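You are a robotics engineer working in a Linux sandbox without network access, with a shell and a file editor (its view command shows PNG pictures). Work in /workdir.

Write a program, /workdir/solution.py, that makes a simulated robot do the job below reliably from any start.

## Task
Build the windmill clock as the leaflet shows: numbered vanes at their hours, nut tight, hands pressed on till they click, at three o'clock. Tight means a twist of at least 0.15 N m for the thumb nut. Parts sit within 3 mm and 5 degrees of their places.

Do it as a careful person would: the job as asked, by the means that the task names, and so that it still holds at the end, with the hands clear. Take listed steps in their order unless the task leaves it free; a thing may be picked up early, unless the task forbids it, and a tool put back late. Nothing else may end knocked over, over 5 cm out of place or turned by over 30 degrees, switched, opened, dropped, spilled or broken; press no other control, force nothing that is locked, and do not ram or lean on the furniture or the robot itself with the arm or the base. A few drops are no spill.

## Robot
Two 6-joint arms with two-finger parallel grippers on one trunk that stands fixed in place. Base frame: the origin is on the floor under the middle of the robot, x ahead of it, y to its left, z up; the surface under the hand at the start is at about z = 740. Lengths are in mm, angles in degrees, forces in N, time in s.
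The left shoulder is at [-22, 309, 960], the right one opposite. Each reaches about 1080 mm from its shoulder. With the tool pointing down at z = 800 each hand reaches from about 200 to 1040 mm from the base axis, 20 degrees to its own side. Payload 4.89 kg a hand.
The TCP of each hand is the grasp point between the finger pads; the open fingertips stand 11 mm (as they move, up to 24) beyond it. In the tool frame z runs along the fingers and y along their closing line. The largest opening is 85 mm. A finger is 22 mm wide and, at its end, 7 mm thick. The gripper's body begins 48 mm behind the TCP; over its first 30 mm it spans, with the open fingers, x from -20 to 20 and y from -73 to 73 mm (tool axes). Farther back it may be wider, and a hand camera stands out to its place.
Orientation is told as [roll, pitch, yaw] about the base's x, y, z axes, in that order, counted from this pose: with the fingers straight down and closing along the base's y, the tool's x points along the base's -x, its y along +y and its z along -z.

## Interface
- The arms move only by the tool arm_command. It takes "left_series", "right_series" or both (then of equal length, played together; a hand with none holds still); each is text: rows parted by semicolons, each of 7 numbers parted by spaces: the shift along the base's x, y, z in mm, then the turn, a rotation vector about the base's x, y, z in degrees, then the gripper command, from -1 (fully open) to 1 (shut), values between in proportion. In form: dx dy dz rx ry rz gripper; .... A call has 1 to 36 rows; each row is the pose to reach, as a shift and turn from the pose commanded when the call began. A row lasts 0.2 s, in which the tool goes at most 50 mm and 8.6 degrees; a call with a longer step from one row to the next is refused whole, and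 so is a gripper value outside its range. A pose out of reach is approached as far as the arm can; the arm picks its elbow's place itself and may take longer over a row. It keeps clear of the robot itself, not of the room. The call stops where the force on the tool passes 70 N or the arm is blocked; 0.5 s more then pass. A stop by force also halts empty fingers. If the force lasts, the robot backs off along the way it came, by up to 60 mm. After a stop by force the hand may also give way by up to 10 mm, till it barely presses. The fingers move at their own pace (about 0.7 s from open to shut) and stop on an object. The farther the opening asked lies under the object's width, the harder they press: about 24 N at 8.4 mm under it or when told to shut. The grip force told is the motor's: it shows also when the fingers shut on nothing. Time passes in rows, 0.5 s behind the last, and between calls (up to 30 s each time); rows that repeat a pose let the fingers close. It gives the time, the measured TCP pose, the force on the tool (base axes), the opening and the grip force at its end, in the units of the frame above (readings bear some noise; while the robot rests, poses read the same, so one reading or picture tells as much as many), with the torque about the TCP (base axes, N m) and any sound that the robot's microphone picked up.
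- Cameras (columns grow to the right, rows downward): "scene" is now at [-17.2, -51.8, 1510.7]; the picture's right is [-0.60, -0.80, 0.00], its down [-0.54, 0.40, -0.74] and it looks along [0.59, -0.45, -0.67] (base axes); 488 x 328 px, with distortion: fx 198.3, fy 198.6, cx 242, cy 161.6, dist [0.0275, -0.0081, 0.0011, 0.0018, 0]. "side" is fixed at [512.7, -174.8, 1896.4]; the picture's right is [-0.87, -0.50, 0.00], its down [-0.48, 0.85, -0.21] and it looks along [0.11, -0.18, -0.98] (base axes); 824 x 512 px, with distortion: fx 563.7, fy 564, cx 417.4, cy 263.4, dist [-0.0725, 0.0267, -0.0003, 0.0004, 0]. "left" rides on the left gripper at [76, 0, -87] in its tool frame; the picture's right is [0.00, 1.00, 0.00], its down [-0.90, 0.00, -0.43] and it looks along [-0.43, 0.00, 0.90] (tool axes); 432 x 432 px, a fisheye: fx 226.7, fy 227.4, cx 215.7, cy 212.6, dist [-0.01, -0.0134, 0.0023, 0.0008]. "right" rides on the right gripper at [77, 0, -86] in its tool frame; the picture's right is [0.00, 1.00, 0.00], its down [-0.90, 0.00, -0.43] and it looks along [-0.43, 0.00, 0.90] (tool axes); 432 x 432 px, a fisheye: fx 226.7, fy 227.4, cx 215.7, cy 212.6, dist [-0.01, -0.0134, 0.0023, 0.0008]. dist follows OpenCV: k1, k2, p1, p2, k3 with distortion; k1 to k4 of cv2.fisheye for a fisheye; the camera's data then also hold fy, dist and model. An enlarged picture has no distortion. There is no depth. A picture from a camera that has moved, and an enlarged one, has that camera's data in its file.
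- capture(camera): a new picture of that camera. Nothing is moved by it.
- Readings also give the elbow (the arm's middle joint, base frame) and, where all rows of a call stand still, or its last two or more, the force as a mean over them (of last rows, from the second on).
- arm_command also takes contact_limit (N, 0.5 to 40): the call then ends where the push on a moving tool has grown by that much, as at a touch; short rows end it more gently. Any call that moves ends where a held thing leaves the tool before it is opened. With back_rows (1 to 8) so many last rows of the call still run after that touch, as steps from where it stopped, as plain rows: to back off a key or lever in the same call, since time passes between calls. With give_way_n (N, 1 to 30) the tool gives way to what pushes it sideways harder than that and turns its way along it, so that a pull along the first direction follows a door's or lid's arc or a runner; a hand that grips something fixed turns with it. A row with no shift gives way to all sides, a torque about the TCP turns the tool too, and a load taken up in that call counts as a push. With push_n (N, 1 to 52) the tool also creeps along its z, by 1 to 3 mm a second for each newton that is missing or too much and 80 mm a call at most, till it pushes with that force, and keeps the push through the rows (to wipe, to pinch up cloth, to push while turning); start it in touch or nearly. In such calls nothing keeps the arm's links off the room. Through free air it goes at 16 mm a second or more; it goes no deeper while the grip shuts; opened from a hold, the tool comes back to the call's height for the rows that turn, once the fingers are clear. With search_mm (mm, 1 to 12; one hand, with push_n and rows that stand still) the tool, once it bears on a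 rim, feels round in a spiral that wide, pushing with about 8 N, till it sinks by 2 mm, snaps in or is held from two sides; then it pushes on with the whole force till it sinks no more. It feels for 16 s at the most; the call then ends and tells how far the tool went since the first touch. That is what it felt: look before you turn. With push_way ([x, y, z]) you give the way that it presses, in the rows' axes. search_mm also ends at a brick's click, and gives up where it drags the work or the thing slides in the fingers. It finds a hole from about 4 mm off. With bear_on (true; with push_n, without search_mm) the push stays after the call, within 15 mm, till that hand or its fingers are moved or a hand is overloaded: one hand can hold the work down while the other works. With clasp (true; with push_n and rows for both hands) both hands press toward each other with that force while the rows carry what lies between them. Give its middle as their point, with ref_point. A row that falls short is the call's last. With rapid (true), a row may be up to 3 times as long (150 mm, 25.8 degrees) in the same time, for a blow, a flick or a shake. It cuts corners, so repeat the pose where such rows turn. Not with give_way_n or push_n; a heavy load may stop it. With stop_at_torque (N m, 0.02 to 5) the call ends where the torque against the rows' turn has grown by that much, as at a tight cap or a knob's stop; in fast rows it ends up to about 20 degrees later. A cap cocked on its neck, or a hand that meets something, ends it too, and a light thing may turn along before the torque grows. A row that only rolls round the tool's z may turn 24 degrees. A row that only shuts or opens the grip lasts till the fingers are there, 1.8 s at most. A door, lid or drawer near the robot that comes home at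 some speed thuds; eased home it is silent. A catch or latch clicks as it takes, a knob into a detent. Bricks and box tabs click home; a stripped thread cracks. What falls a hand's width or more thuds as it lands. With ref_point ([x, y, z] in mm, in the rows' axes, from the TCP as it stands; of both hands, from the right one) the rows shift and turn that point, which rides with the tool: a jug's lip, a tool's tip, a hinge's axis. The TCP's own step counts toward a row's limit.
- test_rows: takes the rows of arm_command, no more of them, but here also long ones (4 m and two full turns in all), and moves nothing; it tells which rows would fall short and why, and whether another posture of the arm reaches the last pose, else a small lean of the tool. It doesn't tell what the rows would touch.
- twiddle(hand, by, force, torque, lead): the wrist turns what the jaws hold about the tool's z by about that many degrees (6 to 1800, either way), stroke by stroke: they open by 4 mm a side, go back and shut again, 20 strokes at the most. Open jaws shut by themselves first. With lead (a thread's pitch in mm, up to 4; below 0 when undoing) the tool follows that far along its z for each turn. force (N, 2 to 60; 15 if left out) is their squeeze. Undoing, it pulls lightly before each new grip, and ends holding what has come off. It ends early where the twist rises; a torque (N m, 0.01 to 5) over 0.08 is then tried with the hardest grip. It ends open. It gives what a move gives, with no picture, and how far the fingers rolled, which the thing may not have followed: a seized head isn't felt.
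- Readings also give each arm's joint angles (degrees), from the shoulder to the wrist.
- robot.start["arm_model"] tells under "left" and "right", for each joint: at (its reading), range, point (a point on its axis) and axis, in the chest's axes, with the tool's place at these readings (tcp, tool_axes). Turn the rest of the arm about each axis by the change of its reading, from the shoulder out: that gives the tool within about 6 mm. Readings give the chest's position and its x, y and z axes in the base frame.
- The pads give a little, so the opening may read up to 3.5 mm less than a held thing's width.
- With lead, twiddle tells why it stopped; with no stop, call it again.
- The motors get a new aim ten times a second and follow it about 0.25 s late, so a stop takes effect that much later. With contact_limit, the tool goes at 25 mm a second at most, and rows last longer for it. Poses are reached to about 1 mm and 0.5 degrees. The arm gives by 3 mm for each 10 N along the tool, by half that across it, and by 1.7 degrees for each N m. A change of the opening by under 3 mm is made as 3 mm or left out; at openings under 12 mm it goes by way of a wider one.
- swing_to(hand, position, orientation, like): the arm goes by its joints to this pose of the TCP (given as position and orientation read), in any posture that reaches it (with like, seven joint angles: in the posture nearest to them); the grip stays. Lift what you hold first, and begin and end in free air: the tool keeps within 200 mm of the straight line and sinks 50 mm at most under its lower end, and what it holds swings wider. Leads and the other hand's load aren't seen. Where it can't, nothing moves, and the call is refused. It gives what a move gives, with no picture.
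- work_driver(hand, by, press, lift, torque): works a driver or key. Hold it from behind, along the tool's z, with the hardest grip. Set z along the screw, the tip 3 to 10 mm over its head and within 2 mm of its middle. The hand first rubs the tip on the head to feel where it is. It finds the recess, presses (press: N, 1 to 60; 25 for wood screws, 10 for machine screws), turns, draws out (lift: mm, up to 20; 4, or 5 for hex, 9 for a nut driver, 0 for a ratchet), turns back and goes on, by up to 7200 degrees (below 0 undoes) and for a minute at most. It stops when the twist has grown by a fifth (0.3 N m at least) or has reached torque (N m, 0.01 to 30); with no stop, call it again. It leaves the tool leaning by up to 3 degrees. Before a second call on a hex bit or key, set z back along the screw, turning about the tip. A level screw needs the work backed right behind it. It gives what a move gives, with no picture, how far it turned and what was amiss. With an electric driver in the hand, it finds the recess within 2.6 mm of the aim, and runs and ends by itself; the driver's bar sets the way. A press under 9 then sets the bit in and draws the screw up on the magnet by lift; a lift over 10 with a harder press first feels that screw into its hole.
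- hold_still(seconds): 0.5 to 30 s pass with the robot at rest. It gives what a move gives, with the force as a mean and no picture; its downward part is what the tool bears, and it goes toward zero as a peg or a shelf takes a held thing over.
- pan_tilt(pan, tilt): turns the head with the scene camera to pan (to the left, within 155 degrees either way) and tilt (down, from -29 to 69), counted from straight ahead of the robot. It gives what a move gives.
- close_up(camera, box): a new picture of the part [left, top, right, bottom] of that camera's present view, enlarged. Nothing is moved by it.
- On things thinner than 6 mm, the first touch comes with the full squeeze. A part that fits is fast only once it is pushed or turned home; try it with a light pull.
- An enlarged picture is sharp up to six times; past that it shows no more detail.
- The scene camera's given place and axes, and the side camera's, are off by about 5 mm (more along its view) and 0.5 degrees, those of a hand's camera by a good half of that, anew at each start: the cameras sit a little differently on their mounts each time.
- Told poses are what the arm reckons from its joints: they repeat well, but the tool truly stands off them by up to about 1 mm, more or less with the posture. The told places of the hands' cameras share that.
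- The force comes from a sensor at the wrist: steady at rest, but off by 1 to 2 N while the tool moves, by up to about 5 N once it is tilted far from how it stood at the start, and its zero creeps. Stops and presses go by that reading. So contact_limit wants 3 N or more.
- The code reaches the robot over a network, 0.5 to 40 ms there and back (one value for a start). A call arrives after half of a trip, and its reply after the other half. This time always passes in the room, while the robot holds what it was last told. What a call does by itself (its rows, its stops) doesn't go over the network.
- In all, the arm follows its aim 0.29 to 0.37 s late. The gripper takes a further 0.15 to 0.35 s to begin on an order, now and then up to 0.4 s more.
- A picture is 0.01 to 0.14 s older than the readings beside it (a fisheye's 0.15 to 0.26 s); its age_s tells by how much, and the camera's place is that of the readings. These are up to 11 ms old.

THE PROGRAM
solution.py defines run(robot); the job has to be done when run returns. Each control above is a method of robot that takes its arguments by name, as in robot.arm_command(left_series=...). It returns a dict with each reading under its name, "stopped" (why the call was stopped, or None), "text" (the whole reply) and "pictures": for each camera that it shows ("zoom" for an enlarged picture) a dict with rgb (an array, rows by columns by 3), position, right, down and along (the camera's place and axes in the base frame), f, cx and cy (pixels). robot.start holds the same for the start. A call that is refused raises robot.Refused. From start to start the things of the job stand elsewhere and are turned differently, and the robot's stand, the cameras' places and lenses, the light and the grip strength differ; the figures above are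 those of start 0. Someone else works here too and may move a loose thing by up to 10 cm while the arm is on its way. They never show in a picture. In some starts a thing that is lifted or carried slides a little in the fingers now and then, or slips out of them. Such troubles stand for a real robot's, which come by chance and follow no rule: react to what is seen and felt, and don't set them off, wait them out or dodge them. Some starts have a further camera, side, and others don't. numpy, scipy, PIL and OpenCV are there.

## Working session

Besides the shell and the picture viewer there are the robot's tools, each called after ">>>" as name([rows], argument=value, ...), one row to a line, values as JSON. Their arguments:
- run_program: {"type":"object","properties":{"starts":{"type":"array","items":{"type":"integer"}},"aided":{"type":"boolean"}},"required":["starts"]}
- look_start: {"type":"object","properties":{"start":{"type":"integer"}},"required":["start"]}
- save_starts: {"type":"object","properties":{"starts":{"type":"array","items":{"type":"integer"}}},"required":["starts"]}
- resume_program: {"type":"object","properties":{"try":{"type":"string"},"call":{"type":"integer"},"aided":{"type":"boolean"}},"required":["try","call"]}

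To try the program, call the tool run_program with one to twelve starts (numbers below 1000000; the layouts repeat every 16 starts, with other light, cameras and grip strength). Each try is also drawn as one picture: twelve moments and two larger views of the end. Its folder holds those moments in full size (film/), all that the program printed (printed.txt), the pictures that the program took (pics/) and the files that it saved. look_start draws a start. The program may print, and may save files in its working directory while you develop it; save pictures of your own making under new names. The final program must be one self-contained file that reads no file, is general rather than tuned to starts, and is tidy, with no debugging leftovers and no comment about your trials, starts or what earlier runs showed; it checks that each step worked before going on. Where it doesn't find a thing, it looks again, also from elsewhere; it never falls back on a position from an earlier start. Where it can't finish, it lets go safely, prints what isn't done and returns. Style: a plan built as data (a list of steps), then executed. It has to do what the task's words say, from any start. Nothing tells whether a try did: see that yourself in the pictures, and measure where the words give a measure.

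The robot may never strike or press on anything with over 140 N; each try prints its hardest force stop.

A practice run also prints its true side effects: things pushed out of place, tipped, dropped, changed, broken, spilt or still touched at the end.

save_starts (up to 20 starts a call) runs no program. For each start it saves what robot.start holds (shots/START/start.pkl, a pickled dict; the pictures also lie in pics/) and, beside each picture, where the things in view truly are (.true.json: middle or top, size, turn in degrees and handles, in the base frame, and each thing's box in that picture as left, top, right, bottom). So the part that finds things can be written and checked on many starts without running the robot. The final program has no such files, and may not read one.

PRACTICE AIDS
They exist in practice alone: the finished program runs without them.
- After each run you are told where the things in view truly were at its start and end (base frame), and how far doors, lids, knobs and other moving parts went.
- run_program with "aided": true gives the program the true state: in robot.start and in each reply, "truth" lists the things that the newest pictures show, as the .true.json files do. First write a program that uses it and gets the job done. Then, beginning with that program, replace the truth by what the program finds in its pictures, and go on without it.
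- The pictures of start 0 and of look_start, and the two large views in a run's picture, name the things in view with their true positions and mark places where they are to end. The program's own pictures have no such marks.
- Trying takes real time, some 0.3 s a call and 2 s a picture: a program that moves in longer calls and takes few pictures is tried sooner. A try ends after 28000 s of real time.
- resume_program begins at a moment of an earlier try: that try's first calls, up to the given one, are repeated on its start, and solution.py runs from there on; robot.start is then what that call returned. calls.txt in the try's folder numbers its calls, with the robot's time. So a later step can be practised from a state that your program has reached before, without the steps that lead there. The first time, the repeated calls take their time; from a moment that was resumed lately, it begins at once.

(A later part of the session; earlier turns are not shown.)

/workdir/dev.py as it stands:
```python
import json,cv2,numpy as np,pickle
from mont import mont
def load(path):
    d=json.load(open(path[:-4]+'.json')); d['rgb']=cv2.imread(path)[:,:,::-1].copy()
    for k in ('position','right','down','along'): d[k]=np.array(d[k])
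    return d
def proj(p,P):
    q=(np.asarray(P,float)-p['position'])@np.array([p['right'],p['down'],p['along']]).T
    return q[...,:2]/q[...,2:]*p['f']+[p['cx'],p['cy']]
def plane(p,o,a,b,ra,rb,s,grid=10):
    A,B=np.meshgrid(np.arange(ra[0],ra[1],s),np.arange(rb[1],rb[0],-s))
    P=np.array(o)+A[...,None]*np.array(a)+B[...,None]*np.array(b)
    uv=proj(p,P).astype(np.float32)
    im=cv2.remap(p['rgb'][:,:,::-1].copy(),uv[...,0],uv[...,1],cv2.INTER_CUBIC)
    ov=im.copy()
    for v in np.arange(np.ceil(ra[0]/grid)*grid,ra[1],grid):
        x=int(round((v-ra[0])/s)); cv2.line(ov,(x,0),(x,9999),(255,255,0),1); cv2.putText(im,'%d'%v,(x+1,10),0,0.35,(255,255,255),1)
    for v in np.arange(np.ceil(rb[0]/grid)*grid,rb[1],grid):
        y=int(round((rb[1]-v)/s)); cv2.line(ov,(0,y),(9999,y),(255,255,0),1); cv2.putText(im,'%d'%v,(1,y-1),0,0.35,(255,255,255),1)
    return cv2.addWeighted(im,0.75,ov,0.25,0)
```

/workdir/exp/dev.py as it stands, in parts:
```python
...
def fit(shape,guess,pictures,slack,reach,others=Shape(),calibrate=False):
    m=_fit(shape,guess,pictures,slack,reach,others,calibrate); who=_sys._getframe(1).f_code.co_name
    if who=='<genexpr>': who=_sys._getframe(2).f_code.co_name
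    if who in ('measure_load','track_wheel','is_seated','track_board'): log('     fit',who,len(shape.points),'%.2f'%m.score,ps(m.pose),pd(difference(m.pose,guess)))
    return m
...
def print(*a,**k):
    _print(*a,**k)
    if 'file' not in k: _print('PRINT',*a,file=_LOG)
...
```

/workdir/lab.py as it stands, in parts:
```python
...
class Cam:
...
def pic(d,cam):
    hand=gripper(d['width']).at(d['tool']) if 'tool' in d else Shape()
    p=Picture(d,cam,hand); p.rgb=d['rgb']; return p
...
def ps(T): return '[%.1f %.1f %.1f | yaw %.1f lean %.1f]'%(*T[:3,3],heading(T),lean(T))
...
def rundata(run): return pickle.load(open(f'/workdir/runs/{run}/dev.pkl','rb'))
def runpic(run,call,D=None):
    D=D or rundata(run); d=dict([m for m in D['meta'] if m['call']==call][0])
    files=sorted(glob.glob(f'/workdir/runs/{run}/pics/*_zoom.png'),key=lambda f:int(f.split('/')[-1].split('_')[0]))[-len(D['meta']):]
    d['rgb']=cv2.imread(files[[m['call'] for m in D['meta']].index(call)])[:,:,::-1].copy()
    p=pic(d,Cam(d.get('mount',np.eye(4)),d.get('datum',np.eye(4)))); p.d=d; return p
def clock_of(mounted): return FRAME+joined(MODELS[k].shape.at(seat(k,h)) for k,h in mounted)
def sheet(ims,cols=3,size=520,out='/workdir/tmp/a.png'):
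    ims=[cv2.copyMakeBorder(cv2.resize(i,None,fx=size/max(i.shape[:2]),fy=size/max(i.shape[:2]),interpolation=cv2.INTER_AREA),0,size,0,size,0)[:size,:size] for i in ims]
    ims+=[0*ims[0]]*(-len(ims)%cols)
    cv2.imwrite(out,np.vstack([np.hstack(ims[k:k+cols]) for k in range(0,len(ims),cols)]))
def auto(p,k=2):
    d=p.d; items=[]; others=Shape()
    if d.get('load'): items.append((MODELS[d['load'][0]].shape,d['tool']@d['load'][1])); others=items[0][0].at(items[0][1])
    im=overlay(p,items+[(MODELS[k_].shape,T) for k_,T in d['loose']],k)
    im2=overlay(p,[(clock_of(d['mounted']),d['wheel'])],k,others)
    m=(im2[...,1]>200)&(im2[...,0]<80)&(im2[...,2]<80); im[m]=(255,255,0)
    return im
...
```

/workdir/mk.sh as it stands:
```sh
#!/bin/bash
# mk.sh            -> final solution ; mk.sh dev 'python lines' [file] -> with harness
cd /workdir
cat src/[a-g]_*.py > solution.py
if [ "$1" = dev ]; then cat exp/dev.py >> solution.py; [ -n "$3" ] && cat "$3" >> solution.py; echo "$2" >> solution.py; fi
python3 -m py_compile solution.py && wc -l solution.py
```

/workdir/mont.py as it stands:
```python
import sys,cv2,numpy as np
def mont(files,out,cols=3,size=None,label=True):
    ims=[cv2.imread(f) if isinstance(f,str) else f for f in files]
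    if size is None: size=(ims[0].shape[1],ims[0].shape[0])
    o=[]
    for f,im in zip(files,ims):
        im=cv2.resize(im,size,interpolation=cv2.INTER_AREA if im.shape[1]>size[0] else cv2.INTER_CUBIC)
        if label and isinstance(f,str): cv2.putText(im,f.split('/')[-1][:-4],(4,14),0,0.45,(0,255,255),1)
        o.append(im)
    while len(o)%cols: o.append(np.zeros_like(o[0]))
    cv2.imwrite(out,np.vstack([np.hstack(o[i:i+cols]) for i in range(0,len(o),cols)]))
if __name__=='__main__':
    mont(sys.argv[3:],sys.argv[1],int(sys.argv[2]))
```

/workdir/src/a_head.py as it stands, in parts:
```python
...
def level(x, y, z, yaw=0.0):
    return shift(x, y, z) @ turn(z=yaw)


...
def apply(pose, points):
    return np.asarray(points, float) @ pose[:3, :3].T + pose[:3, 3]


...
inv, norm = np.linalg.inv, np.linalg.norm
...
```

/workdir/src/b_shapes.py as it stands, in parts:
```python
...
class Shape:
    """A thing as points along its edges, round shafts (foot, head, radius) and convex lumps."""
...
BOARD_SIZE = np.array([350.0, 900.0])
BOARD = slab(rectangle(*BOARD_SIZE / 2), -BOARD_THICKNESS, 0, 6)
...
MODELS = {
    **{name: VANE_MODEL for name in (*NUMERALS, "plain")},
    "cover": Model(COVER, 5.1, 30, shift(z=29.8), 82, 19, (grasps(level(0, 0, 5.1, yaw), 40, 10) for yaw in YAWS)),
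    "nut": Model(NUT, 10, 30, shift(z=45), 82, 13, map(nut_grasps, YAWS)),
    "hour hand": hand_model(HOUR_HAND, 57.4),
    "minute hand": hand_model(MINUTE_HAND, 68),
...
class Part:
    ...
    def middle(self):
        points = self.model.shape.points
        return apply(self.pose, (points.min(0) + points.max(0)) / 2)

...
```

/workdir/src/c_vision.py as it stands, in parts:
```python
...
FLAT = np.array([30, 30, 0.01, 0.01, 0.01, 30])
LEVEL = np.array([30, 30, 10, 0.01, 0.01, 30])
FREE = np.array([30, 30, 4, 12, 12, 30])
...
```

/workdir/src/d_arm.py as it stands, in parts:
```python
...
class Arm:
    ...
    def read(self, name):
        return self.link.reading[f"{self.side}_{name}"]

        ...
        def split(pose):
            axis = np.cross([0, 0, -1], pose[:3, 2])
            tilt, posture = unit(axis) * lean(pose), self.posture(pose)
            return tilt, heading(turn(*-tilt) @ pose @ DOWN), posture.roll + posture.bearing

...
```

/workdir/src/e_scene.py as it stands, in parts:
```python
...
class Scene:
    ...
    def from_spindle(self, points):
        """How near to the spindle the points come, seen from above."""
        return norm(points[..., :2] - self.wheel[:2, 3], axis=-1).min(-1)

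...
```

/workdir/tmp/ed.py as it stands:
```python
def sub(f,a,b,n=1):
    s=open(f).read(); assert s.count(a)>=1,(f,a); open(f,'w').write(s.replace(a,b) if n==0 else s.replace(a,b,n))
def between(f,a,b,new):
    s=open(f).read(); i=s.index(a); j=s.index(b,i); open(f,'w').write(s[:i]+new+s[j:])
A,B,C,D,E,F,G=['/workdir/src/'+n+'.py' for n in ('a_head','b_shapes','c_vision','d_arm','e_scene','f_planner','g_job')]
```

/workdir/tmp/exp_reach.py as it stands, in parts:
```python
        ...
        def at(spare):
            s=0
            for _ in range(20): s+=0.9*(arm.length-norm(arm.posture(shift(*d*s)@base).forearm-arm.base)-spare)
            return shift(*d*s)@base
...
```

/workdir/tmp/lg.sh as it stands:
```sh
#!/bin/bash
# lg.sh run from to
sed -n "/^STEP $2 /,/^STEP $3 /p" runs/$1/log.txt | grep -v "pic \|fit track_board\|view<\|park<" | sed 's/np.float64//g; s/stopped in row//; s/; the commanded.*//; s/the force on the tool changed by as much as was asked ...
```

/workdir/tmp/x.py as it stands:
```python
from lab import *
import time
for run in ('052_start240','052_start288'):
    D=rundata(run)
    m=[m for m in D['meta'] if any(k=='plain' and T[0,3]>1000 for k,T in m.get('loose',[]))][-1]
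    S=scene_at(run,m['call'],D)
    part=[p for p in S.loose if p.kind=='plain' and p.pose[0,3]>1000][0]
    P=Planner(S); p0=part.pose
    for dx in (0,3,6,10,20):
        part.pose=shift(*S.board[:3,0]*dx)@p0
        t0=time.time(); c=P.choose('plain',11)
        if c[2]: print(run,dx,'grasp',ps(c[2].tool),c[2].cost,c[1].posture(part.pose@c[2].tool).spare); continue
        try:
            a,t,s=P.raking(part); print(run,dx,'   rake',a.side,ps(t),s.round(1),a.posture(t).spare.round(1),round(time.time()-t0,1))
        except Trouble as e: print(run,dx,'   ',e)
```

```bash
cd /workdir; cat > tmp/e22.py <<'EOF'
exec(open('/workdir/tmp/ed.py').read())
between(F,"        scene, obstacles, bounds = self.scene, self.obstacles(but=[part]), -20","        far = (np.min",'''        scene, obstacles = self.scene, self.obstacles(but=[part])
        if part.middle[2] < scene.board[2, 3] - 2.5:
            obstacles = np.vstack([obstacles, apply(scene.board, BOARD.surface)])
        path = part.surface + np.multiply.outer((0, 0.33, 0.67, 1), push)[:, None]
        radii, places = scene.from_spindle(path), np.array([part.middle, part.middle + push])
        before, after = abs(apply(inv(scene.board), places)[:, :2]) - BOARD_SIZE / 2
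        bounds = (-20, 55 if before.max() > 0 else -20)
''')
EOF
python3 tmp/e22.py; sed -i 's/(0,3,6,10,20)/(0,3,6,10,20,30,45)/' tmp/x.py; python3 < tmp/x.py
```

```text
052_start240 0    rake right [1042.0 -249.5 775.9 | yaw -165.1 lean 36.0] [-9.  33.8  0. ] 52.8 0.4
052_start240 3    rake right [1044.1 -251.7 775.9 | yaw -165.1 lean 36.0] [-9.  33.8  0. ] 51.1 0.3
052_start240 6    rake right [1046.2 -253.8 775.9 | yaw -165.1 lean 36.0] [-9.  33.8  0. ] 49.3 0.3
052_start240 10    rake right [1049.1 -256.6 775.9 | yaw -165.1 lean 36.0] [-9.  33.8  0. ] 46.9 0.3
052_start240 20    rake right [1059.5 -264.7 776.3 | yaw 164.9 lean 30.0] [-9.  33.8  0. ] 12.1 0.3
052_start240 30    rake right [1023.3 -222.3 775.9 | yaw -165.1 lean 36.0] [-9.  33.8  0. ] 53.7 0.3
052_start240 45    rake right [1033.9 -232.9 775.9 | yaw -165.1 lean 36.0] [-9.  33.8  0. ] 53.8 0.3
052_start288 0    rake right [1044.2 -252.1 776.0 | yaw -165.0 lean 36.0] [-9.1 33.8  0. ] 51.2 0.3
052_start288 3    rake right [1046.3 -254.3 776.0 | yaw -165.0 lean 36.0] [-9.1 33.8  0. ] 49.4 0.3
052_start288 6    rake right [1048.4 -256.4 776.0 | yaw -165.0 lean 36.0] [-9.1 33.8  0. ] 47.6 0.3
052_start288 10    rake right [1051.3 -259.2 776.0 | yaw -165.0 lean 36.0] [-9.1 33.8  0. ] 45.2 0.3
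052_start288 20    rake right [1061.7 -267.2 776.4 | yaw 165.0 lean 30.0] [-9.1 33.8  0. ] 10.6 0.3
052_start288 30    rake right [1025.5 -224.9 776.0 | yaw -165.0 lean 36.0] [-9.1 33.8  0. ] 53.8 0.4
052_start288 45    rake right [1036.1 -235.5 776.0 | yaw -165.0 lean 36.0] [-9.1 33.8  0. ] 53.9 0.3
```

```bash
cd /workdir; grep "^STEP 12" runs/052_start288/log.txt | head -1; grep "^STEP 12" runs/052_start256/log.txt | head -1; ./mk.sh dev 'RESUME=("052_start240",193); STOP_AT=13'
```

```text
STEP 12 set vane (plain at 11) call 207
STEP 12 set vane (plain at 11) call 205
1948 solution.py
```

>>> resume_program(try="052_start240", call=193)

```text
start 240: the program ran to its end; ended at 404 s after 52 calls; force stops 0; side effects: none; picture: runs/054_start240/film.png
truly, at the start (base frame, mm): plain vane middle [439.0, -551.0, 753.0], turned -135.0 degrees; plain vane middle [743.0, -247.0, 753.0], turned -135.0 degrees; number three vane middle [902.0, -314.0, 754.0], turned 45.0 degrees; plain vane middle [345.0, -645.0, 753.0], turned -135.0 degrees; plain vane middle [789.0, -201.0, 753.0], turned 45.0 degrees; number six vane middle [392.0, -598.0, 754.0], turned 45.0 degrees; plain vane middle [934.0, -92.0, 753.0], turned 149.0 degrees; plain vane middle [856.0, -360.0, 753.0], turned -135.0 degrees; number nine vane middle [836.0, -154.0, 754.0], turned -135.0 degrees; plain vane middle [949.0, -267.0, 753.0], turned -135.0 degrees; plain vane middle [1027.0, -177.0, 749.0], turned -135.0 degrees; hub cover middle [562.0, -712.0, 757.0], turned 20.0 degrees; thumb nut middle [311.0, -713.0, 754.0], turned 162.0 degrees; hour hand middle [440.0, -744.0, 754.0], turned -45.0 degrees; minute hand middle [351.0, -794.0, 754.0], turned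 93.0 degrees
truly, at the end (base frame, mm): plain vane middle [672.0, -549.0, 773.0], turned -165.0 degrees; plain vane middle [560.0, -483.0, 773.0], turned 104.0 degrees; number three vane middle [584.0, -525.0, 774.0], turned 135.0 degrees; plain vane middle [673.0, -370.0, 773.0], turned -15.0 degrees; plain vane middle [560.0, -435.0, 773.0], turned 75.0 degrees; number six vane middle [584.0, -394.0, 774.0], turned 45.0 degrees; plain vane middle [738.0, -436.0, 773.0], turned -75.0 degrees; plain vane middle [625.0, -548.0, 773.0], turned 165.0 degrees; number nine vane middle [714.0, -394.0, 774.0], turned -45.0 degrees; plain vane middle [625.0, -371.0, 773.0], turned 14.0 degrees; plain vane middle [738.0, -484.0, 773.0], turned -105.0 degrees; hub cover middle [562.0, -712.0, 757.0], turned 20.0 degrees; thumb nut middle [311.0, -713.0, 754.0], turned 162.0 degrees; hour hand middle [440.0, -744.0, 754.0], turned -45.0 degrees; minute hand middle [351.0, -794.0, 754.0], turned 93.0 degrees; clock frame middle [661.0, -471.0, 787.0], turned -135.0 degrees
reached step 13 of 22 calls 245 t 404.1 real 495
```

```bash
cd /workdir; tmp/lg.sh 054_start240 12 13 220 | grep -v is_seated | head -50
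```

```text
STEP 12 set vane (plain at 11) call 193
  == choose None
  == examine ('plain', '[1026.7 -176.2 744.7 | yaw -44.5 lean 17.3]', (0.75), '(0.7 0.3 -1.3 -1.0 -1.1 -0.7)')
  == choose None
  == raking ('right', '[1042.5 -250.8 776.2 | yaw -165.1 lean 36.0]', '(-9.0 33.8 0.0)')
#197 t308/355 arm_ r rake<approach  (1024.9 -255.8 801.3) (0.1 -36.0 14.8) w 0.0 F (0.5 -0.4 1.3) Mz 0.07  
#198 t311/358 arm_ r rake<approach {'contact_limit': 5} (1041.7 -251.0 776.9) (0.1 -35.9 14.8) w 0.0 F (-0.9 0.1 2.3) Mz 0.0  
#199 t313/365 arm_ r rake<approach {'contact_limit': 5} (1033.0 -217.7 776.8) (0.1 -35.9 14.8) w 0.0 F (-1.0 -0.9 1.5) Mz 0.06  
#200 t314/366 arm_ r rake<approach  (1013.3 -222.5 805.2) (0.1 -36.0 14.8) w 0.0 F (-0.5 -0.3 1.9) Mz 0.03  
  == survey (((19.990538193915484), (350.0), 0), [('plain', '[1027.7 -164.7 739.9 | yaw -40.6 lean 0.0]', (0.91)), ('minute hand', '[401.9 -791.3 749.0 | yaw -177.4 lean 0.0]', (0.88)), ('nut', '[312.2 -712.9 749.0 | yaw
  == choose None
  == examine ('plain', '[1027.5 -165.1 739.9 | yaw -40.5 lean 0.0]', (0.91), '(-0.2 -0.3 -0.0 0.0 0.0 0.0)')
  == choose None
  == raking ('right', '[1073.9 -229.1 766.5 | yaw 29.9 lean 42.0]', '(-62.4 108.3 0.0)')
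#210 t336/401 arm_ r rake<approach  (1056.1 -239.8 789.6) (0.2 41.9 -150.1) w 0.0 F (-1.9 -1.2 2.5) Mz 0.02  
#211 t339/403 arm_ r rake<approach {'contact_limit': 5} (1073.9 -229.7 767.6) (0.2 41.9 -150.0) w 0.0 F (-1.8 -0.1 1.5) Mz -0.06  
#212 t345/410 arm_ r rake<approach {'contact_limit': 5} (1011.2 -121.2 767.4) (0.1 41.9 -150.1) w 0.0 F (-2.4 -1.2 1.8) Mz 0.0  
#213 t346/412 arm_ r rake<approach  (990.9 -133.0 793.2) (0.2 42.0 -150.1) w 0.0 F (-1.5 0.0 2.7) Mz -0.05  
  == survey (((17.967743626152583), (350.0), 0), [('plain', '[958.9 -82.1 739.9 | yaw -37.0 lean 0.0]', (0.89)), ('minute hand', '[401.9 -791.3 749.0 | yaw -177.4 lean 0.0]', (0.88)), ('nut', '[312.2 -712.9 749.0 | yaw -
  == choose (('plain', 11), '[958.9 -82.1 739.9 | yaw -37.0 lean 0.0]', 'right', '[26.0 0.0 24.0 | yaw -0.0 lean 48.0]', 67.15, 45, 54, np.False_)
#220 t365/440 arm_ r approach<take  (927.0 -118.0 941.6) (-29.9 24.6 91.3) w 54.4 F (1.5 0.3 2.0) Mz -0.05  
#221 t367/442 arm_ r approach<take  (952.8 -78.6 794.2) (0.2 48.0 143.0) w 54.4 F (1.9 0.8 2.9) Mz -0.15  
  == examine ('plain', '[959.0 -83.4 738.5 | yaw -37.0 lean 1.0]', (0.8), '(0.1 -1.2 -1.5 0.1 -1.0 0.1)')
#224 t369/446 arm_ r take<bring  (964.1 -89.0 779.6) (-0.9 48.6 142.2) w 54.4 F (2.6 0.7 2.7) Mz -0.17  
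#225 t371/449 arm_ r take<bring {'contact_limit': 7} (978.9 -99.2 763.7) (-0.9 48.6 142.2) w 54.4 F (2.1 0.4 3.0) Mz -0.09  
#226 t373/451 arm_ r set_opening<take  (978.4 -99.5 763.8) (-0.8 48.7 142.3) w 43.5 F (2.3 -0.1 3.9) Mz -0.07  
  == free_spot [792.4 -286.7 749.0 | yaw -45.0 lean 0.0]
#227 t377/455 arm_ r carry<set_down  (809.1 -305.9 791.5) (0.2 48.0 134.9) w 43.5 F (1.7 0.4 3.4) Mz -0.1  
#228 t379/459 arm_ r set_down<bring {'contact_limit': 4} (809.6 -305.7 773.1) (0.1 48.1 134.8) w 43.5 F (2.1 0.3 3.9) Mz -0.1  STOP  10 (right hand): 
#229 t380/461 arm_ r set_opening<let_go  (809.6 -305.7 773.1) (0.1 48.1 134.8) w 52.4 F (2.3 0.1 3.3) Mz -0.12  
#230 t382/462 arm_ r let_go<set_down  (786.1 -282.5 803.2) (0.1 48.1 134.8) w 52.4 F (2.5 0.5 2.6) Mz -0.18  
  == choose (('plain', 11), '[792.4 -286.7 749.0 | yaw -45.0 lean 0.0]', 'right', '[15.0 0.0 23.7 | yaw 180.0 lean 0.0]', 0.0, 40, 56, np.True_)
#231 t386/466 arm_ r approach<take  (798.8 -294.8 875.0) (-6.0 -7.9 -7.5) w 56.4 F (0.1 1.4 1.0) Mz -0.01  
#232 t389/467 arm_ r approach<take  (802.8 -297.3 818.4) (0.0 0.1 -45.2) w 56.4 F (-0.6 1.4 1.1) Mz 0.01  
  == examine ('plain', '[792.3 -287.1 749.0 | yaw -44.9 lean 0.0]', (0.84), '(-0.2 -0.4 0.0 0.0 -0.0 0.1)')
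#235 t391/470 arm_ r take<bring  (802.3 -298.1 797.4) (0.0 0.1 -45.2) w 56.4 F (-0.1 0.7 0.5) Mz 0.02  
#236 t392/471 arm_ r take<bring {'contact_limit': 7} (802.4 -298.0 773.6) (0.0 0.1 -45.2) w 56.4 F (-0.2 1.4 1.3) Mz 0.01  
#237 t394/476 arm_ r set_opening<take  (802.5 -298.0 773.7) (0.0 0.1 -45.2) w 39.4 F (-0.1 1.4 1.1) Mz 0.01  
#238 t397/479 arm_ r carry<bring  (753.2 -487.0 811.5) (-0.1 0.2 -15.6) w 39.4 F (-0.1 1.8 0.6) Mz 0.02  
     fit measure_load 264 0.80 [738.8 -482.6 786.8 | yaw -15.5 lean 0.1] (-0.2 -0.2 -0.0 0.0 0.0 -0.1)
     fit track_wheel 4338 0.69 [650.4 -457.8 749.0 | yaw -45.2 lean 0.1] (0.2 -0.1 -0.0 0.0 -0.0 -0.0)
#241 t401/488 arm_ r settle<set_vane {'contact_limit': 9} (753.3 -486.6 793.7) (-0.1 0.1 -15.6) w 39.4 F (-0.5 1.6 3.9) Mz 0.03  
  == settle -0.1
#242 t402/491 arm_ r set_opening<let_go  (753.5 -486.8 792.1) (-0.1 0.1 -15.6) w 48.3 F (-0.2 1.2 2.0) Mz 0.01  
#243 t403/493 arm_ r let_go<release  (753.1 -486.6 837.2) (-0.1 0.1 -15.6) w 48.3 F (0.0 1.3 0.8) Mz 0.01  
     fit track_wheel 4338 0.74 [650.3 -457.8 748.9 | yaw -45.3 lean 0.1] (-0.2 0.0 -0.0 -0.0 -0.0 -0.0)
STEP 13 check parts call 245
```

```bash
cd /workdir; grep -n "not on their seats" runs/052_start288/log.txt; n=$(grep -n "not on their seats" runs/052_start288/log.txt | head -1 | cut -d: -f1); sed -n "$((n-100)),$((n+70))p" runs/052_start288/log.txt | sed 's/np.float64//g' | grep -v "fit is_seated\|True_\|fit track_board" | cut -c1-230 | head -120
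```

```text
376:PRINT set vane (plain at 11): not on their seats: plain at 10
     fit measure_load 264 0.75 [675.1 -371.8 786.7 | yaw 75.0 lean 0.0] (0.2 -0.4 -0.0 -0.0 0.0 0.1)
     fit track_wheel 3810 0.71 [651.8 -460.1 748.9 | yaw -45.0 lean 0.1] (0.2 -0.2 -0.0 0.0 -0.0 -0.0)
#185 t293/493 arm_ r settle<set_vane {'contact_limit': 9} (678.4 -354.9 791.5) (0.0 0.0 75.0) w 40.0 F (-0.8 1.0 3.2) Mz 0.01  
  == settle -0.6 cpu 0.0
#186 t295/495 arm_ r set_opening<let_go  (678.4 -354.7 790.5) (0.0 0.0 75.0) w 48.6 F (-0.5 0.5 1.1) Mz 0.0  
#187 t296/496 arm_ r let_go<release  (678.3 -354.5 835.7) (0.0 0.0 75.0) w 48.6 F (-0.5 0.4 -0.4) Mz -0.02  
#189 pic right look_at_seat<release
     fit track_wheel 3810 0.76 [651.7 -460.4 748.9 | yaw -45.0 lean 0.1] (-0.1 -0.3 -0.0 0.0 -0.0 -0.0)
STEP 11 set vane (plain at 10) call 189
#190 t300/503 arm_ r approach<take  (924.2 -111.6 817.7) (0.0 -5.9 58.8) w 56.0 F (-1.0 0.2 -0.6) Mz -0.03  
#192 pic right examine<approach
  == examine ('plain', '[935.4 -92.8 747.8 | yaw -121.2 lean 0.3]', (0.85), '(-0.9 -0.1 -1.2 -0.3 0.0 -0.0)') cpu 0.2
#193 t303/506 arm_ r take<bring  (924.6 -109.4 795.9) (0.0 -5.9 58.8) w 56.0 F (-0.2 0.5 -1.3) Mz 0.0  
#194 t304/507 arm_ r take<bring {'contact_limit': 7} (926.2 -108.1 772.1) (0.0 -5.9 58.8) w 56.0 F (-0.2 0.6 -0.5) Mz 0.0  
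#195 t306/510 arm_ r set_opening<take  (926.2 -108.1 772.1) (0.0 -5.9 58.8) w 40.0 F (-0.7 0.8 -0.5) Mz -0.02  
#196 t310/518 arm_ r carry<bring  (815.9 -320.4 816.3) (-2.6 0.5 -87.9) w 40.0 F (-0.8 0.7 -1.6) Mz -0.01  
#197 t313/522 arm_ r carry<bring  (757.6 -432.4 811.0) (0.3 -6.0 -165.2) w 40.0 F (0.1 0.4 -0.5) Mz 0.0  
#199 pic right measure_load<measure_both
     fit measure_load 264 0.65 [740.6 -438.0 786.7 | yaw 15.4 lean 0.2] (0.2 -1.0 -0.0 0.0 -0.0 0.4)
     fit track_wheel 4074 0.54 [653.8 -459.6 748.9 | yaw -45.1 lean 0.1] (2.2 0.7 -0.0 -0.0 -0.0 -0.1)
     fit track_wheel 4074 0.54 [654.0 -459.6 748.9 | yaw -45.0 lean 0.1] (0.1 0.0 -0.0 -0.0 -0.0 0.0)
     fit track_wheel 4074 0.22 [652.6 -459.4 748.9 | yaw -53.5 lean 0.1] (0.9 1.0 -0.0 -0.0 0.0 -0.5)
     fit track_wheel 4074 0.27 [652.2 -459.9 748.9 | yaw -49.5 lean 0.1] (0.5 0.5 0.0 0.0 0.0 -0.5)
     fit track_wheel 4074 0.26 [651.8 -460.4 748.9 | yaw -40.6 lean 0.1] (0.1 0.0 0.0 0.0 0.0 0.4)
     fit track_wheel 4074 0.21 [652.4 -459.6 748.9 | yaw -37.0 lean 0.1] (0.7 0.8 -0.0 0.0 0.0 -0.0)
     fit track_wheel 4074 0.21 [655.9 -464.1 749.0 | yaw -45.1 lean 0.1] (-0.8 1.2 0.0 0.0 0.0 -0.1)
     fit track_wheel 4074 0.53 [654.2 -459.6 749.0 | yaw -45.0 lean 0.1] (-4.3 -1.1 -0.0 -0.0 -0.0 0.0)
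     fit track_wheel 4074 0.19 [653.7 -456.2 748.9 | yaw -43.9 lean 0.1] (0.2 -2.6 0.0 -0.0 -0.0 1.1)
     fit track_wheel 4074 0.20 [648.4 -456.3 748.9 | yaw -45.3 lean 0.1] (1.6 -0.8 -0.0 -0.0 0.0 -0.3)
     fit track_wheel 4074 0.18 [642.6 -462.2 748.9 | yaw -44.6 lean 0.1] (-2.3 -0.0 0.0 -0.0 -0.0 0.3)
     fit track_wheel 4074 0.21 [650.6 -468.5 748.9 | yaw -45.0 lean 0.1] (0.7 -1.4 0.0 -0.0 0.0 0.0)
#200 t317/528 arm_ r line_up<bring  (759.6 -431.1 812.2) (-1.2 -6.8 -165.5) w 40.0 F (-1.3 0.5 -0.6) Mz 0.01  
#202 pic right measure_load<measure_both
     fit measure_load 264 0.81 [742.7 -436.2 787.5 | yaw 15.0 lean 0.1] (0.6 0.0 -0.0 0.0 -0.0 0.1)
     fit track_wheel 4074 0.53 [654.7 -459.4 748.9 | yaw -45.0 lean 0.1] (0.9 0.3 -0.0 -0.0 -0.0 0.1)
     fit track_wheel 4074 0.53 [654.8 -459.4 748.9 | yaw -44.9 lean 0.1] (0.0 -0.0 -0.0 -0.0 -0.0 0.0)
     fit track_wheel 4074 0.23 [653.1 -459.2 748.9 | yaw -53.8 lean 0.1] (-0.7 0.5 -0.0 -0.0 -0.0 -0.7)
     fit track_wheel 4074 0.28 [652.5 -459.7 748.9 | yaw -49.4 lean 0.1] (-1.3 -0.0 0.0 0.0 0.0 -0.3)
     fit track_wheel 4074 0.28 [652.3 -460.2 748.9 | yaw -42.7 lean 0.1] (-1.5 -0.6 -0.0 0.0 0.0 -1.7)
     fit track_wheel 4074 0.21 [653.1 -459.2 748.9 | yaw -39.0 lean 0.1] (-0.7 0.4 -0.0 -0.0 -0.0 -2.0)
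     fit track_wheel 4074 0.21 [658.2 -463.2 749.0 | yaw -45.0 lean 0.1] (-0.6 1.4 -0.0 -0.0 -0.0 0.1)
     fit track_wheel 4074 0.36 [656.1 -459.0 749.0 | yaw -44.7 lean 0.1] (-4.5 -1.1 0.0 0.0 0.0 0.4)
     fit track_wheel 4074 0.16 [654.8 -454.4 748.9 | yaw -44.1 lean 0.1] (-0.9 -1.5 -0.0 0.0 0.0 0.9)
     fit track_wheel 4074 0.23 [648.8 -456.3 748.9 | yaw -45.1 lean 0.1] (-0.1 -1.6 -0.0 -0.0 0.0 -0.0)
     fit track_wheel 4074 0.26 [649.5 -460.9 748.9 | yaw -45.8 lean 0.1] (2.4 0.5 -0.0 0.0 0.0 -0.7)
     fit track_wheel 4074 0.19 [651.2 -465.0 748.9 | yaw -46.2 lean 0.1] (-0.8 1.4 0.0 0.0 0.0 -1.1)
#203 t322/539 arm_ r settle<set_vane {'contact_limit': 9} (760.0 -430.4 794.4) (-1.2 -6.8 -165.5) w 40.0 F (-1.9 0.3 4.0) Mz 0.01  
  == settle 0.8 cpu 0.0
#204 t324/543 arm_ r set_opening<let_go  (760.1 -430.4 794.5) (-1.2 -6.8 -165.5) w 49.6 F (-0.3 0.4 0.2) Mz 0.01  
#205 t325/544 arm_ r let_go<release  (765.8 -429.9 836.8) (-1.2 -6.7 -165.5) w 49.6 F (-0.6 0.1 -1.2) Mz -0.01  
#207 pic right look_at_seat<release
     fit track_wheel 4074 0.64 [654.1 -459.7 748.9 | yaw -45.0 lean 0.1] (-0.6 -0.3 -0.0 -0.0 -0.0 -0.1)
STEP 12 set vane (plain at 11) call 207
  == choose None cpu 0.0
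#208 t329/548 arm_ r view<inspect  (945.9 -223.8 918.4) (13.4 15.1 -123.6) w 49.6 F (-0.2 0.7 -1.9) Mz -0.05  
#210 pic right examine<inspect
  == examine ('plain', '[1028.6 -178.7 744.4 | yaw -44.2 lean 16.0]', (0.84), '(0.8 0.3 -1.4 0.2 -1.5 -0.5)') cpu 0.2
  == choose None cpu 0.0
PRINT set vane (plain at 11): the plain lies out of reach
#211 t333/554 arm_ r view<find_wheel  (635.4 -487.9 958.2) (0.2 0.1 -123.6) w 49.6 F (-0.4 0.3 -0.8) Mz -0.01  
#213 pic right find_wheel<recover
  == find_wheel [652.5 -460.9 748.9 | yaw -45.0 lean 0.0] cpu 1.6
#214 t339/562 arm_ r view<amiss  (625.5 -485.8 939.9) (13.4 -15.0 -46.9) w 49.6 F (1.6 -0.3 0.0) Mz 0.01  
#216 pic right amiss<check_parts
     fit track_wheel 4338 0.69 [652.2 -460.3 748.9 | yaw -45.0 lean 0.0] (-0.3 0.5 0.0 -0.0 -0.0 0.1)
#217 pic right confirms<amiss
#218 pic right confirms<amiss
#219 pic right confirms<amiss
#220 pic right confirms<amiss
#221 pic right confirms<amiss
#222 pic right confirms<amiss
#223 pic right confirms<amiss
#224 pic right confirms<amiss
#225 pic right confirms<amiss
#226 pic right confirms<amiss
  == is_seated (('plain', 10), np.False_) cpu 0.0
#227 t345/578 arm_ r view<amiss  (662.1 -420.9 938.6) (0.0 -0.1 74.9) w 49.6 F (-0.7 -0.1 -0.8) Mz -0.02  
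#229 pic right amiss<check_parts
     fit track_wheel 4338 0.79 [652.1 -460.8 748.9 | yaw -44.9 lean 0.0] (-0.1 -0.4 0.0 0.0 -0.0 0.1)
#230 pic right confirms<amiss
  == is_seated (('plain', 10), np.False_) cpu 0.0
#231 t350/586 arm_ r view<amiss  (632.3 -452.4 938.9) (0.1 -0.1 -72.1) w 49.6 F (0.1 0.1 -0.8) Mz -0.01  
#232 t354/590 arm_ r view<amiss  (612.1 -472.1 938.9) (0.0 0.2 -164.7) w 49.6 F (-0.1 -0.3 -0.4) Mz 0.01  
#234 pic right amiss<check_parts
     fit track_wheel 4338 0.79 [652.2 -460.6 748.9 | yaw -45.0 lean 0.0] (0.1 0.1 -0.0 -0.0 -0.0 -0.1)
#235 pic right confirms<amiss
  == is_seated (('plain', 10), np.False_) cpu 0.0
  == amiss [('plain', 10)] cpu 0.8
PRINT set vane (plain at 11): not on their seats: plain at 10
#236 t356/595 arm_ r view<find_wheel  (619.2 -470.4 958.5) (0.1 0.2 -164.6) w 49.6 F (-0.4 0.7 -0.6) Mz -0.02  
#238 pic right find_wheel<recover
  == find_wheel [652.5 -460.8 748.9 | yaw -45.0 lean 0.0] cpu 1.5
#239 t363/604 arm_ r view<amiss  (625.0 -485.7 940.1) (13.3 -14.8 -46.7) w 49.6 F (0.2 0.6 -1.5) Mz -0.03  
#241 pic right amiss<check_parts
     fit track_wheel 4074 0.70 [652.2 -460.1 748.9 | yaw -44.9 lean 0.0] (-0.3 0.8 -0.0 -0.0 -0.0 0.1)
#242 pic right confirms<amiss
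#243 pic right confirms<amiss
#244 pic right confirms<amiss
#245 pic right confirms<amiss
#246 pic right confirms<amiss
#247 pic right confirms<amiss
#248 pic right confirms<amiss
#249 pic right confirms<amiss
#250 pic right confirms<amiss
  == amiss [] cpu 0.4
STEP 11 set vane (plain at 10) call 250
#251 t366/617 arm_ r view<survey  (656.0 -465.3 1156.4) (0.1 0.0 -45.1) w 49.6 F (-0.5 0.4 -0.8) Mz 0.0  
#253 pic right survey<follow_leads
#254 pic right survey<follow_leads
#255 pic right survey<follow_leads
#256 pic right survey<follow_leads
  == survey (((-0.04156222637964219), (-0.9966686790023402), 0), [('minute hand', '[402.8 -793.0 749.0 | yaw -177.3 lean 0.0]', (0.89)), ('plain', '[746.8 -436.6 771.9 | yaw 15.2 lean 6.8]', (0.88)), ('nut', '[312.7 -714.6 749.0 |
#257 t385/655 arm_ r view<survey  (849.8 -246.4 1150.4) (8.5 -5.4 -45.5) w 49.6 F (-0.3 -0.2 -1.2) Mz -0.01  
#259 pic right survey<follow_leads
#260 pic right survey<follow_leads
#261 pic right survey<follow_leads
#262 pic right survey<follow_leads
  == survey (((20.03564964623364), (350.0), 0), [('minute hand', '[402.8 -793.0 749.0 | yaw -177.3 lean 0.0]', (0.89)), ('plain', '[746.8 -436.6 771.9 | yaw 15.2 lean 6.8]', (0.88)), ('nut', '[312.7 -714.6 749.0 | yaw -47.2 lean 0
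#263 t400/685 arm_ r approach<take  (757.4 -425.5 839.8) (-6.6 -1.5 15.3) w 56.3 F (-0.4 0.3 -0.8) Mz 0.01  
#265 pic right examine<approach
```

```bash
cd /workdir; grep -n "fit is_seated" runs/052_start288/log.txt | sed -n '19,22p' | cut -c1-200; sed -n '/^#207 pic/,/^STEP 12/p' runs/052_start288/log.txt | cut -c1-200; cat > tmp/x.py <<'EOF'
from lab import *
run='052_start288'; D=rundata(run)
ims=[]
for c in (202,207):
    p=runpic(run,c,D); d=p.d
    clock=clock_of(d['mounted']); others=MODELS['plain'].shape.at(d['tool']@d['load'][1]) if d['load'] else Shape()
    for slack,name in ((FLAT,'flat'),(LEVEL,'level'),(FREE,'free')):
        m=fit(clock,level(652.2,-460.5,748.9,-45),[p],slack,5,others); print(c,name,round(m.score,2),ps(m.pose))
    print(FLAT,LEVEL,FREE)
    ims+= [p.rgb[:,:,::-1],auto(p)]
sheet(ims,2,700)
EOF
python3 < tmp/x.py
```

```text
#207 pic right look_at_seat<release
     fit track_wheel 4074 0.64 [654.1 -459.7 748.9 | yaw -45.0 lean 0.1] (-0.6 -0.3 -0.0 -0.0 -0.0 -0.1)
  == is_seated (('plain', 10), np.True_) cpu 0.0
STEP 12 set vane (plain at 11) call 207
202 flat 0.52 [654.5 -459.4 748.9 | yaw -45.0 lean 0.0]
202 level 0.71 [651.7 -459.9 747.2 | yaw -45.1 lean 0.0]
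202 free 0.75 [651.9 -460.2 747.2 | yaw -44.9 lean 0.5]
[3.e+01 3.e+01 1.e-02 1.e-02 1.e-02 3.e+01] [3.e+01 3.e+01 1.e+01 1.e-02 1.e-02 3.e+01] [30 30  4 12 12 30]
207 flat 0.58 [654.0 -459.7 748.9 | yaw -45.0 lean 0.0]
207 level 0.69 [651.8 -460.2 747.3 | yaw -45.1 lean 0.0]
207 free 0.71 [652.0 -460.4 747.3 | yaw -44.9 lean 0.4]
[3.e+01 3.e+01 1.e-02 1.e-02 1.e-02 3.e+01] [3.e+01 3.e+01 1.e+01 1.e-02 1.e-02 3.e+01] [30 30  4 12 12 30]
```

View /workdir/tmp/a.png

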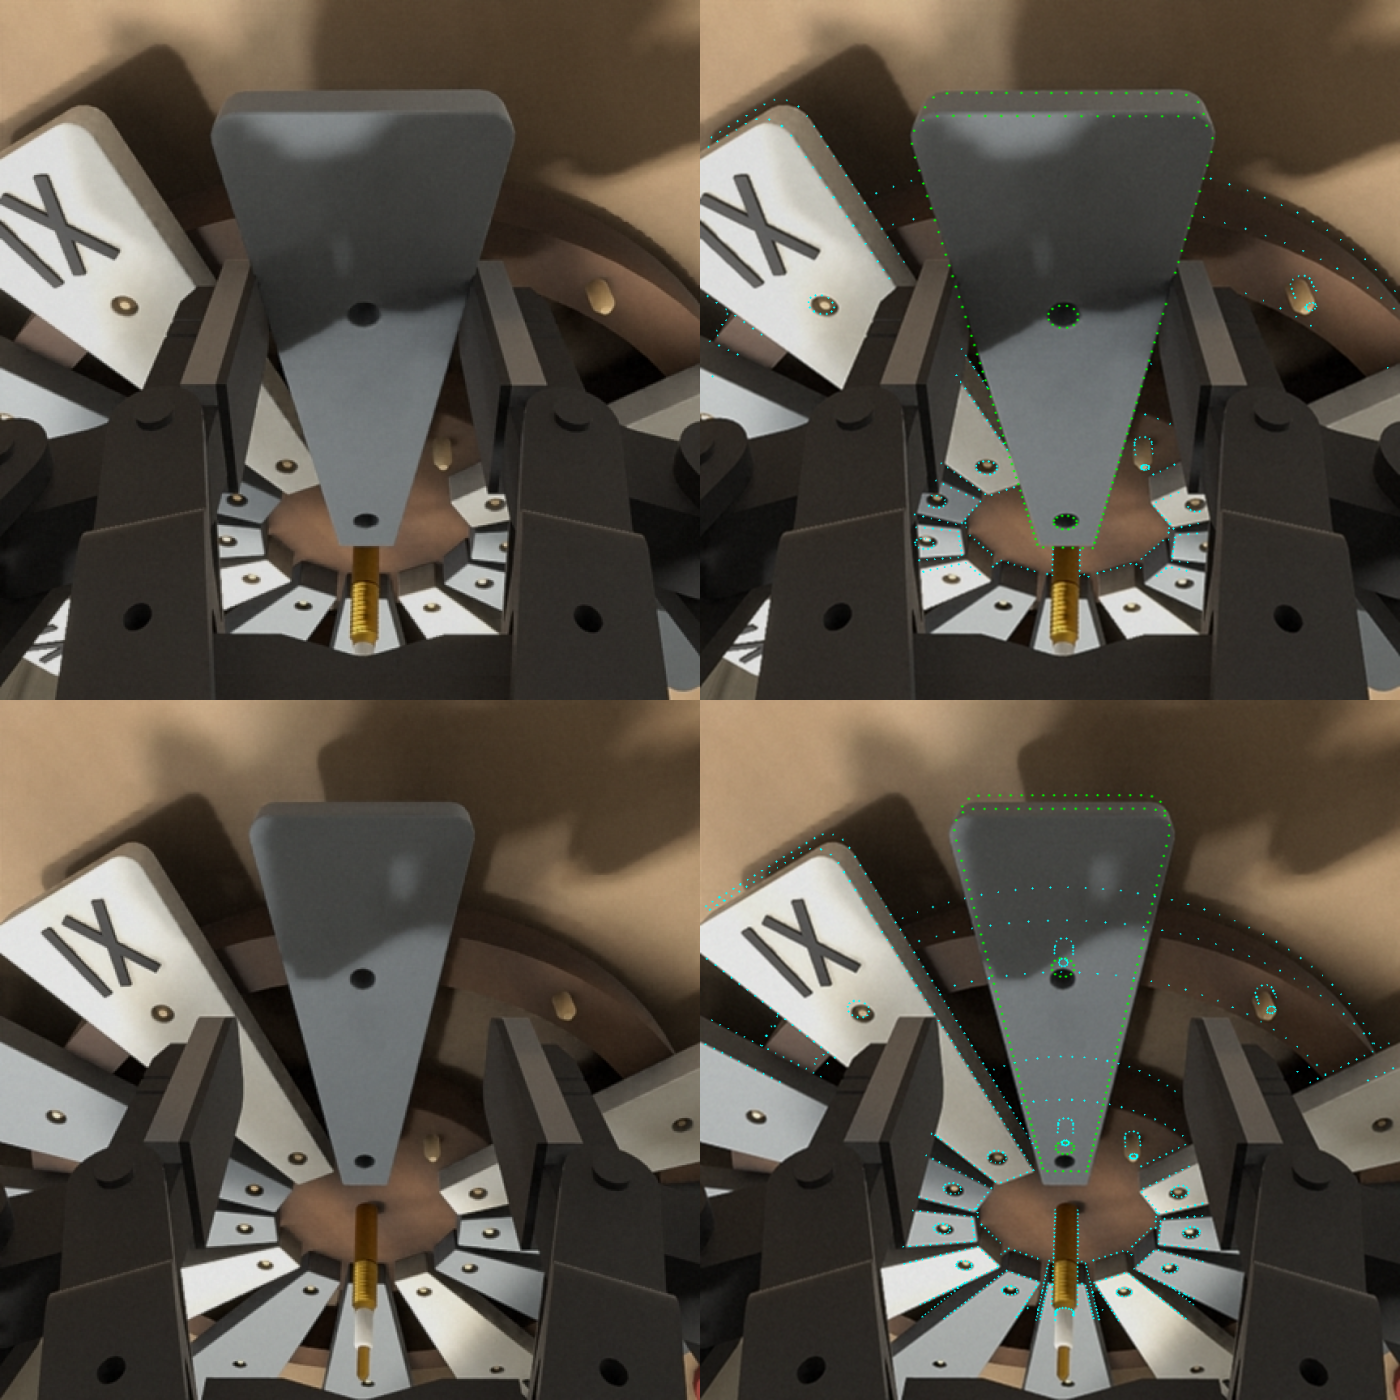

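```bash
cd /workdir; sed -n '/^def fit(/,/^def [a-eg-z]/p' src/c_vision.py; grep -n "FLAT\|LEVEL\|FREE\|FIXED" src/a_head.py src/c_vision.py; cat > tmp/x.py <<'EOF'
from lab import *
import os,sys
part=int(os.environ['PART'])
rows=[]
runs=sorted(r.split('/')[-1] for r in glob.glob('/workdir/runs/05[02]_*')+glob.glob('/workdir/runs/049_*'))
for run in runs[part::2]:
    D=rundata(run)
    files=sorted(glob.glob(f'/workdir/runs/{run}/pics/*_zoom.png'),key=lambda f:int(f.split('/')[-1].split('_')[0]))[-len(D['meta']):]
    for m,f in zip(D['meta'],files):
        if not m['tag'].startswith('measure_load'): continue
        d=dict(m); d['rgb']=cv2.imread(f)[:,:,::-1].copy(); p=pic(d,Cam(d['mount'],d['datum']))
        kind,hold=d['load']; sh=MODELS[kind].shape; L=d['tool']@hold
        lf=fit(sh,L,[p],FLAT,5); ll=fit(sh,lf.pose,[p],LEVEL,3)
        clock=clock_of(d['mounted']); oth=sh.at(lf.pose)
        wf=fit(clock,d['wheel'],[p],FLAT,5,oth); wl=fit(clock,d['wheel'],[p],LEVEL,5,oth)
        rows.append(dict(run=run,call=d['call'],kind=kind,n=len(d['mounted']),lf=lf,ll=ll,wf=wf,wl=wl,w0=d['wheel'],tool=d['tool'],cam=d['cam']))
        for k in ('lf','ll','wf','wl'): rows[-1][k]=tuple(rows[-1][k])
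pickle.dump(rows,open(f'/workdir/tmp/zs{part}.pkl','wb'))
EOF
(PART=0 python3 < tmp/x.py &  PART=1 python3 < tmp/x.py; wait); ls -la tmp/zs*.pkl
```

```text
def fit(shape, guess, pictures, slack, reach, others=Shape(), calibrate=False):
    """Moves the shape from the guess until its edges lie on those in the pictures.

    The score is the share of its edges found there. With calibrate, the camera's mount is fitted too.
    """
    pose, camera = guess, pictures[0].camera
    firmness = 1 / np.r_[slack[:5], FIXED[5] if shape is COVER else slack[5], MOUNT]     # the cover is round
    free = 12 if calibrate else 6
    for near, rounds in ((reach, 8), (reach / 4, 4), (0, 3)):
        traces = [Trace(picture, shape, pose, near, others) for picture in pictures]
        traces = [trace for trace in traces if len(trace.points) >= 8]
        if sum(max(trace.share, len(trace.points) / 400) for trace in traces) < 0.2:
            return Match(0.0, guess)
        for progress in np.linspace(1, 0, rounds):
            rows, sides = zip(*(t.equations(pose, (t.reach / 2.5) ** progress) for t in traces))
            drift = np.r_[difference(pose, guess), difference(camera.mount, np.eye(4))]
            rows = np.vstack([*rows, np.diag(firmness)])[:, :free]
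            change = np.linalg.solve(rows.T @ rows, rows.T @ np.r_[(*sides, -drift * firmness)])
            pose = nudged(pose, change[:6])
            if calibrate:
                camera.mount = camera.mount @ nudged(np.eye(4), change[6:])
    found = np.concatenate([trace.gaps(pose, 1.0)[1].max(1) for trace in traces])
    return Match(np.average(found, weights=np.concatenate([t.weights for t in traces])), pose)


def flatten(pictures, plane, half, pixel):
    """What the pictures show of a plane around its origin; rows go along its x, columns along y."""
    x, y = np.meshgrid(*(np.arange(-h, h + pixel / 2, pixel) for h in half), indexing="ij")
    points = apply(plane, np.stack([x, y, 0 * x], -1))
    image, known = np.zeros((*x.shape, 3), np.float32), np.zeros(x.shape, bool)
    for picture in pictures:
        new = ~known
        new[new] = picture.shows(points[new])
        image[new], known = picture.sample(picture.project(points))[new], known | new
    return image, known


def sightings(shape, face, pictures, plane, half, pixel, turns=range(0, 360, 5), count=6, dark=()):
src/c_vision.py:7:FIXED = np.full(6, 0.01)
src/c_vision.py:8:FLAT = np.array([30, 30, 0.01, 0.01, 0.01, 30])
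src/c_vision.py:9:LEVEL = np.array([30, 30, 10, 0.01, 0.01, 30])
src/c_vision.py:10:FREE = np.array([30, 30, 4, 12, 12, 30])
src/c_vision.py:137:    firmness = 1 / np.r_[slack[:5], FIXED[5] if shape is COVER else slack[5], MOUNT]     # the cover is round
-rw-r--r-- 1 agent agent 415222 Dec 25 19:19 tmp/zs0.pkl
-rw-r--r-- 1 agent agent 398755 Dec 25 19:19 tmp/zs1.pkl
```

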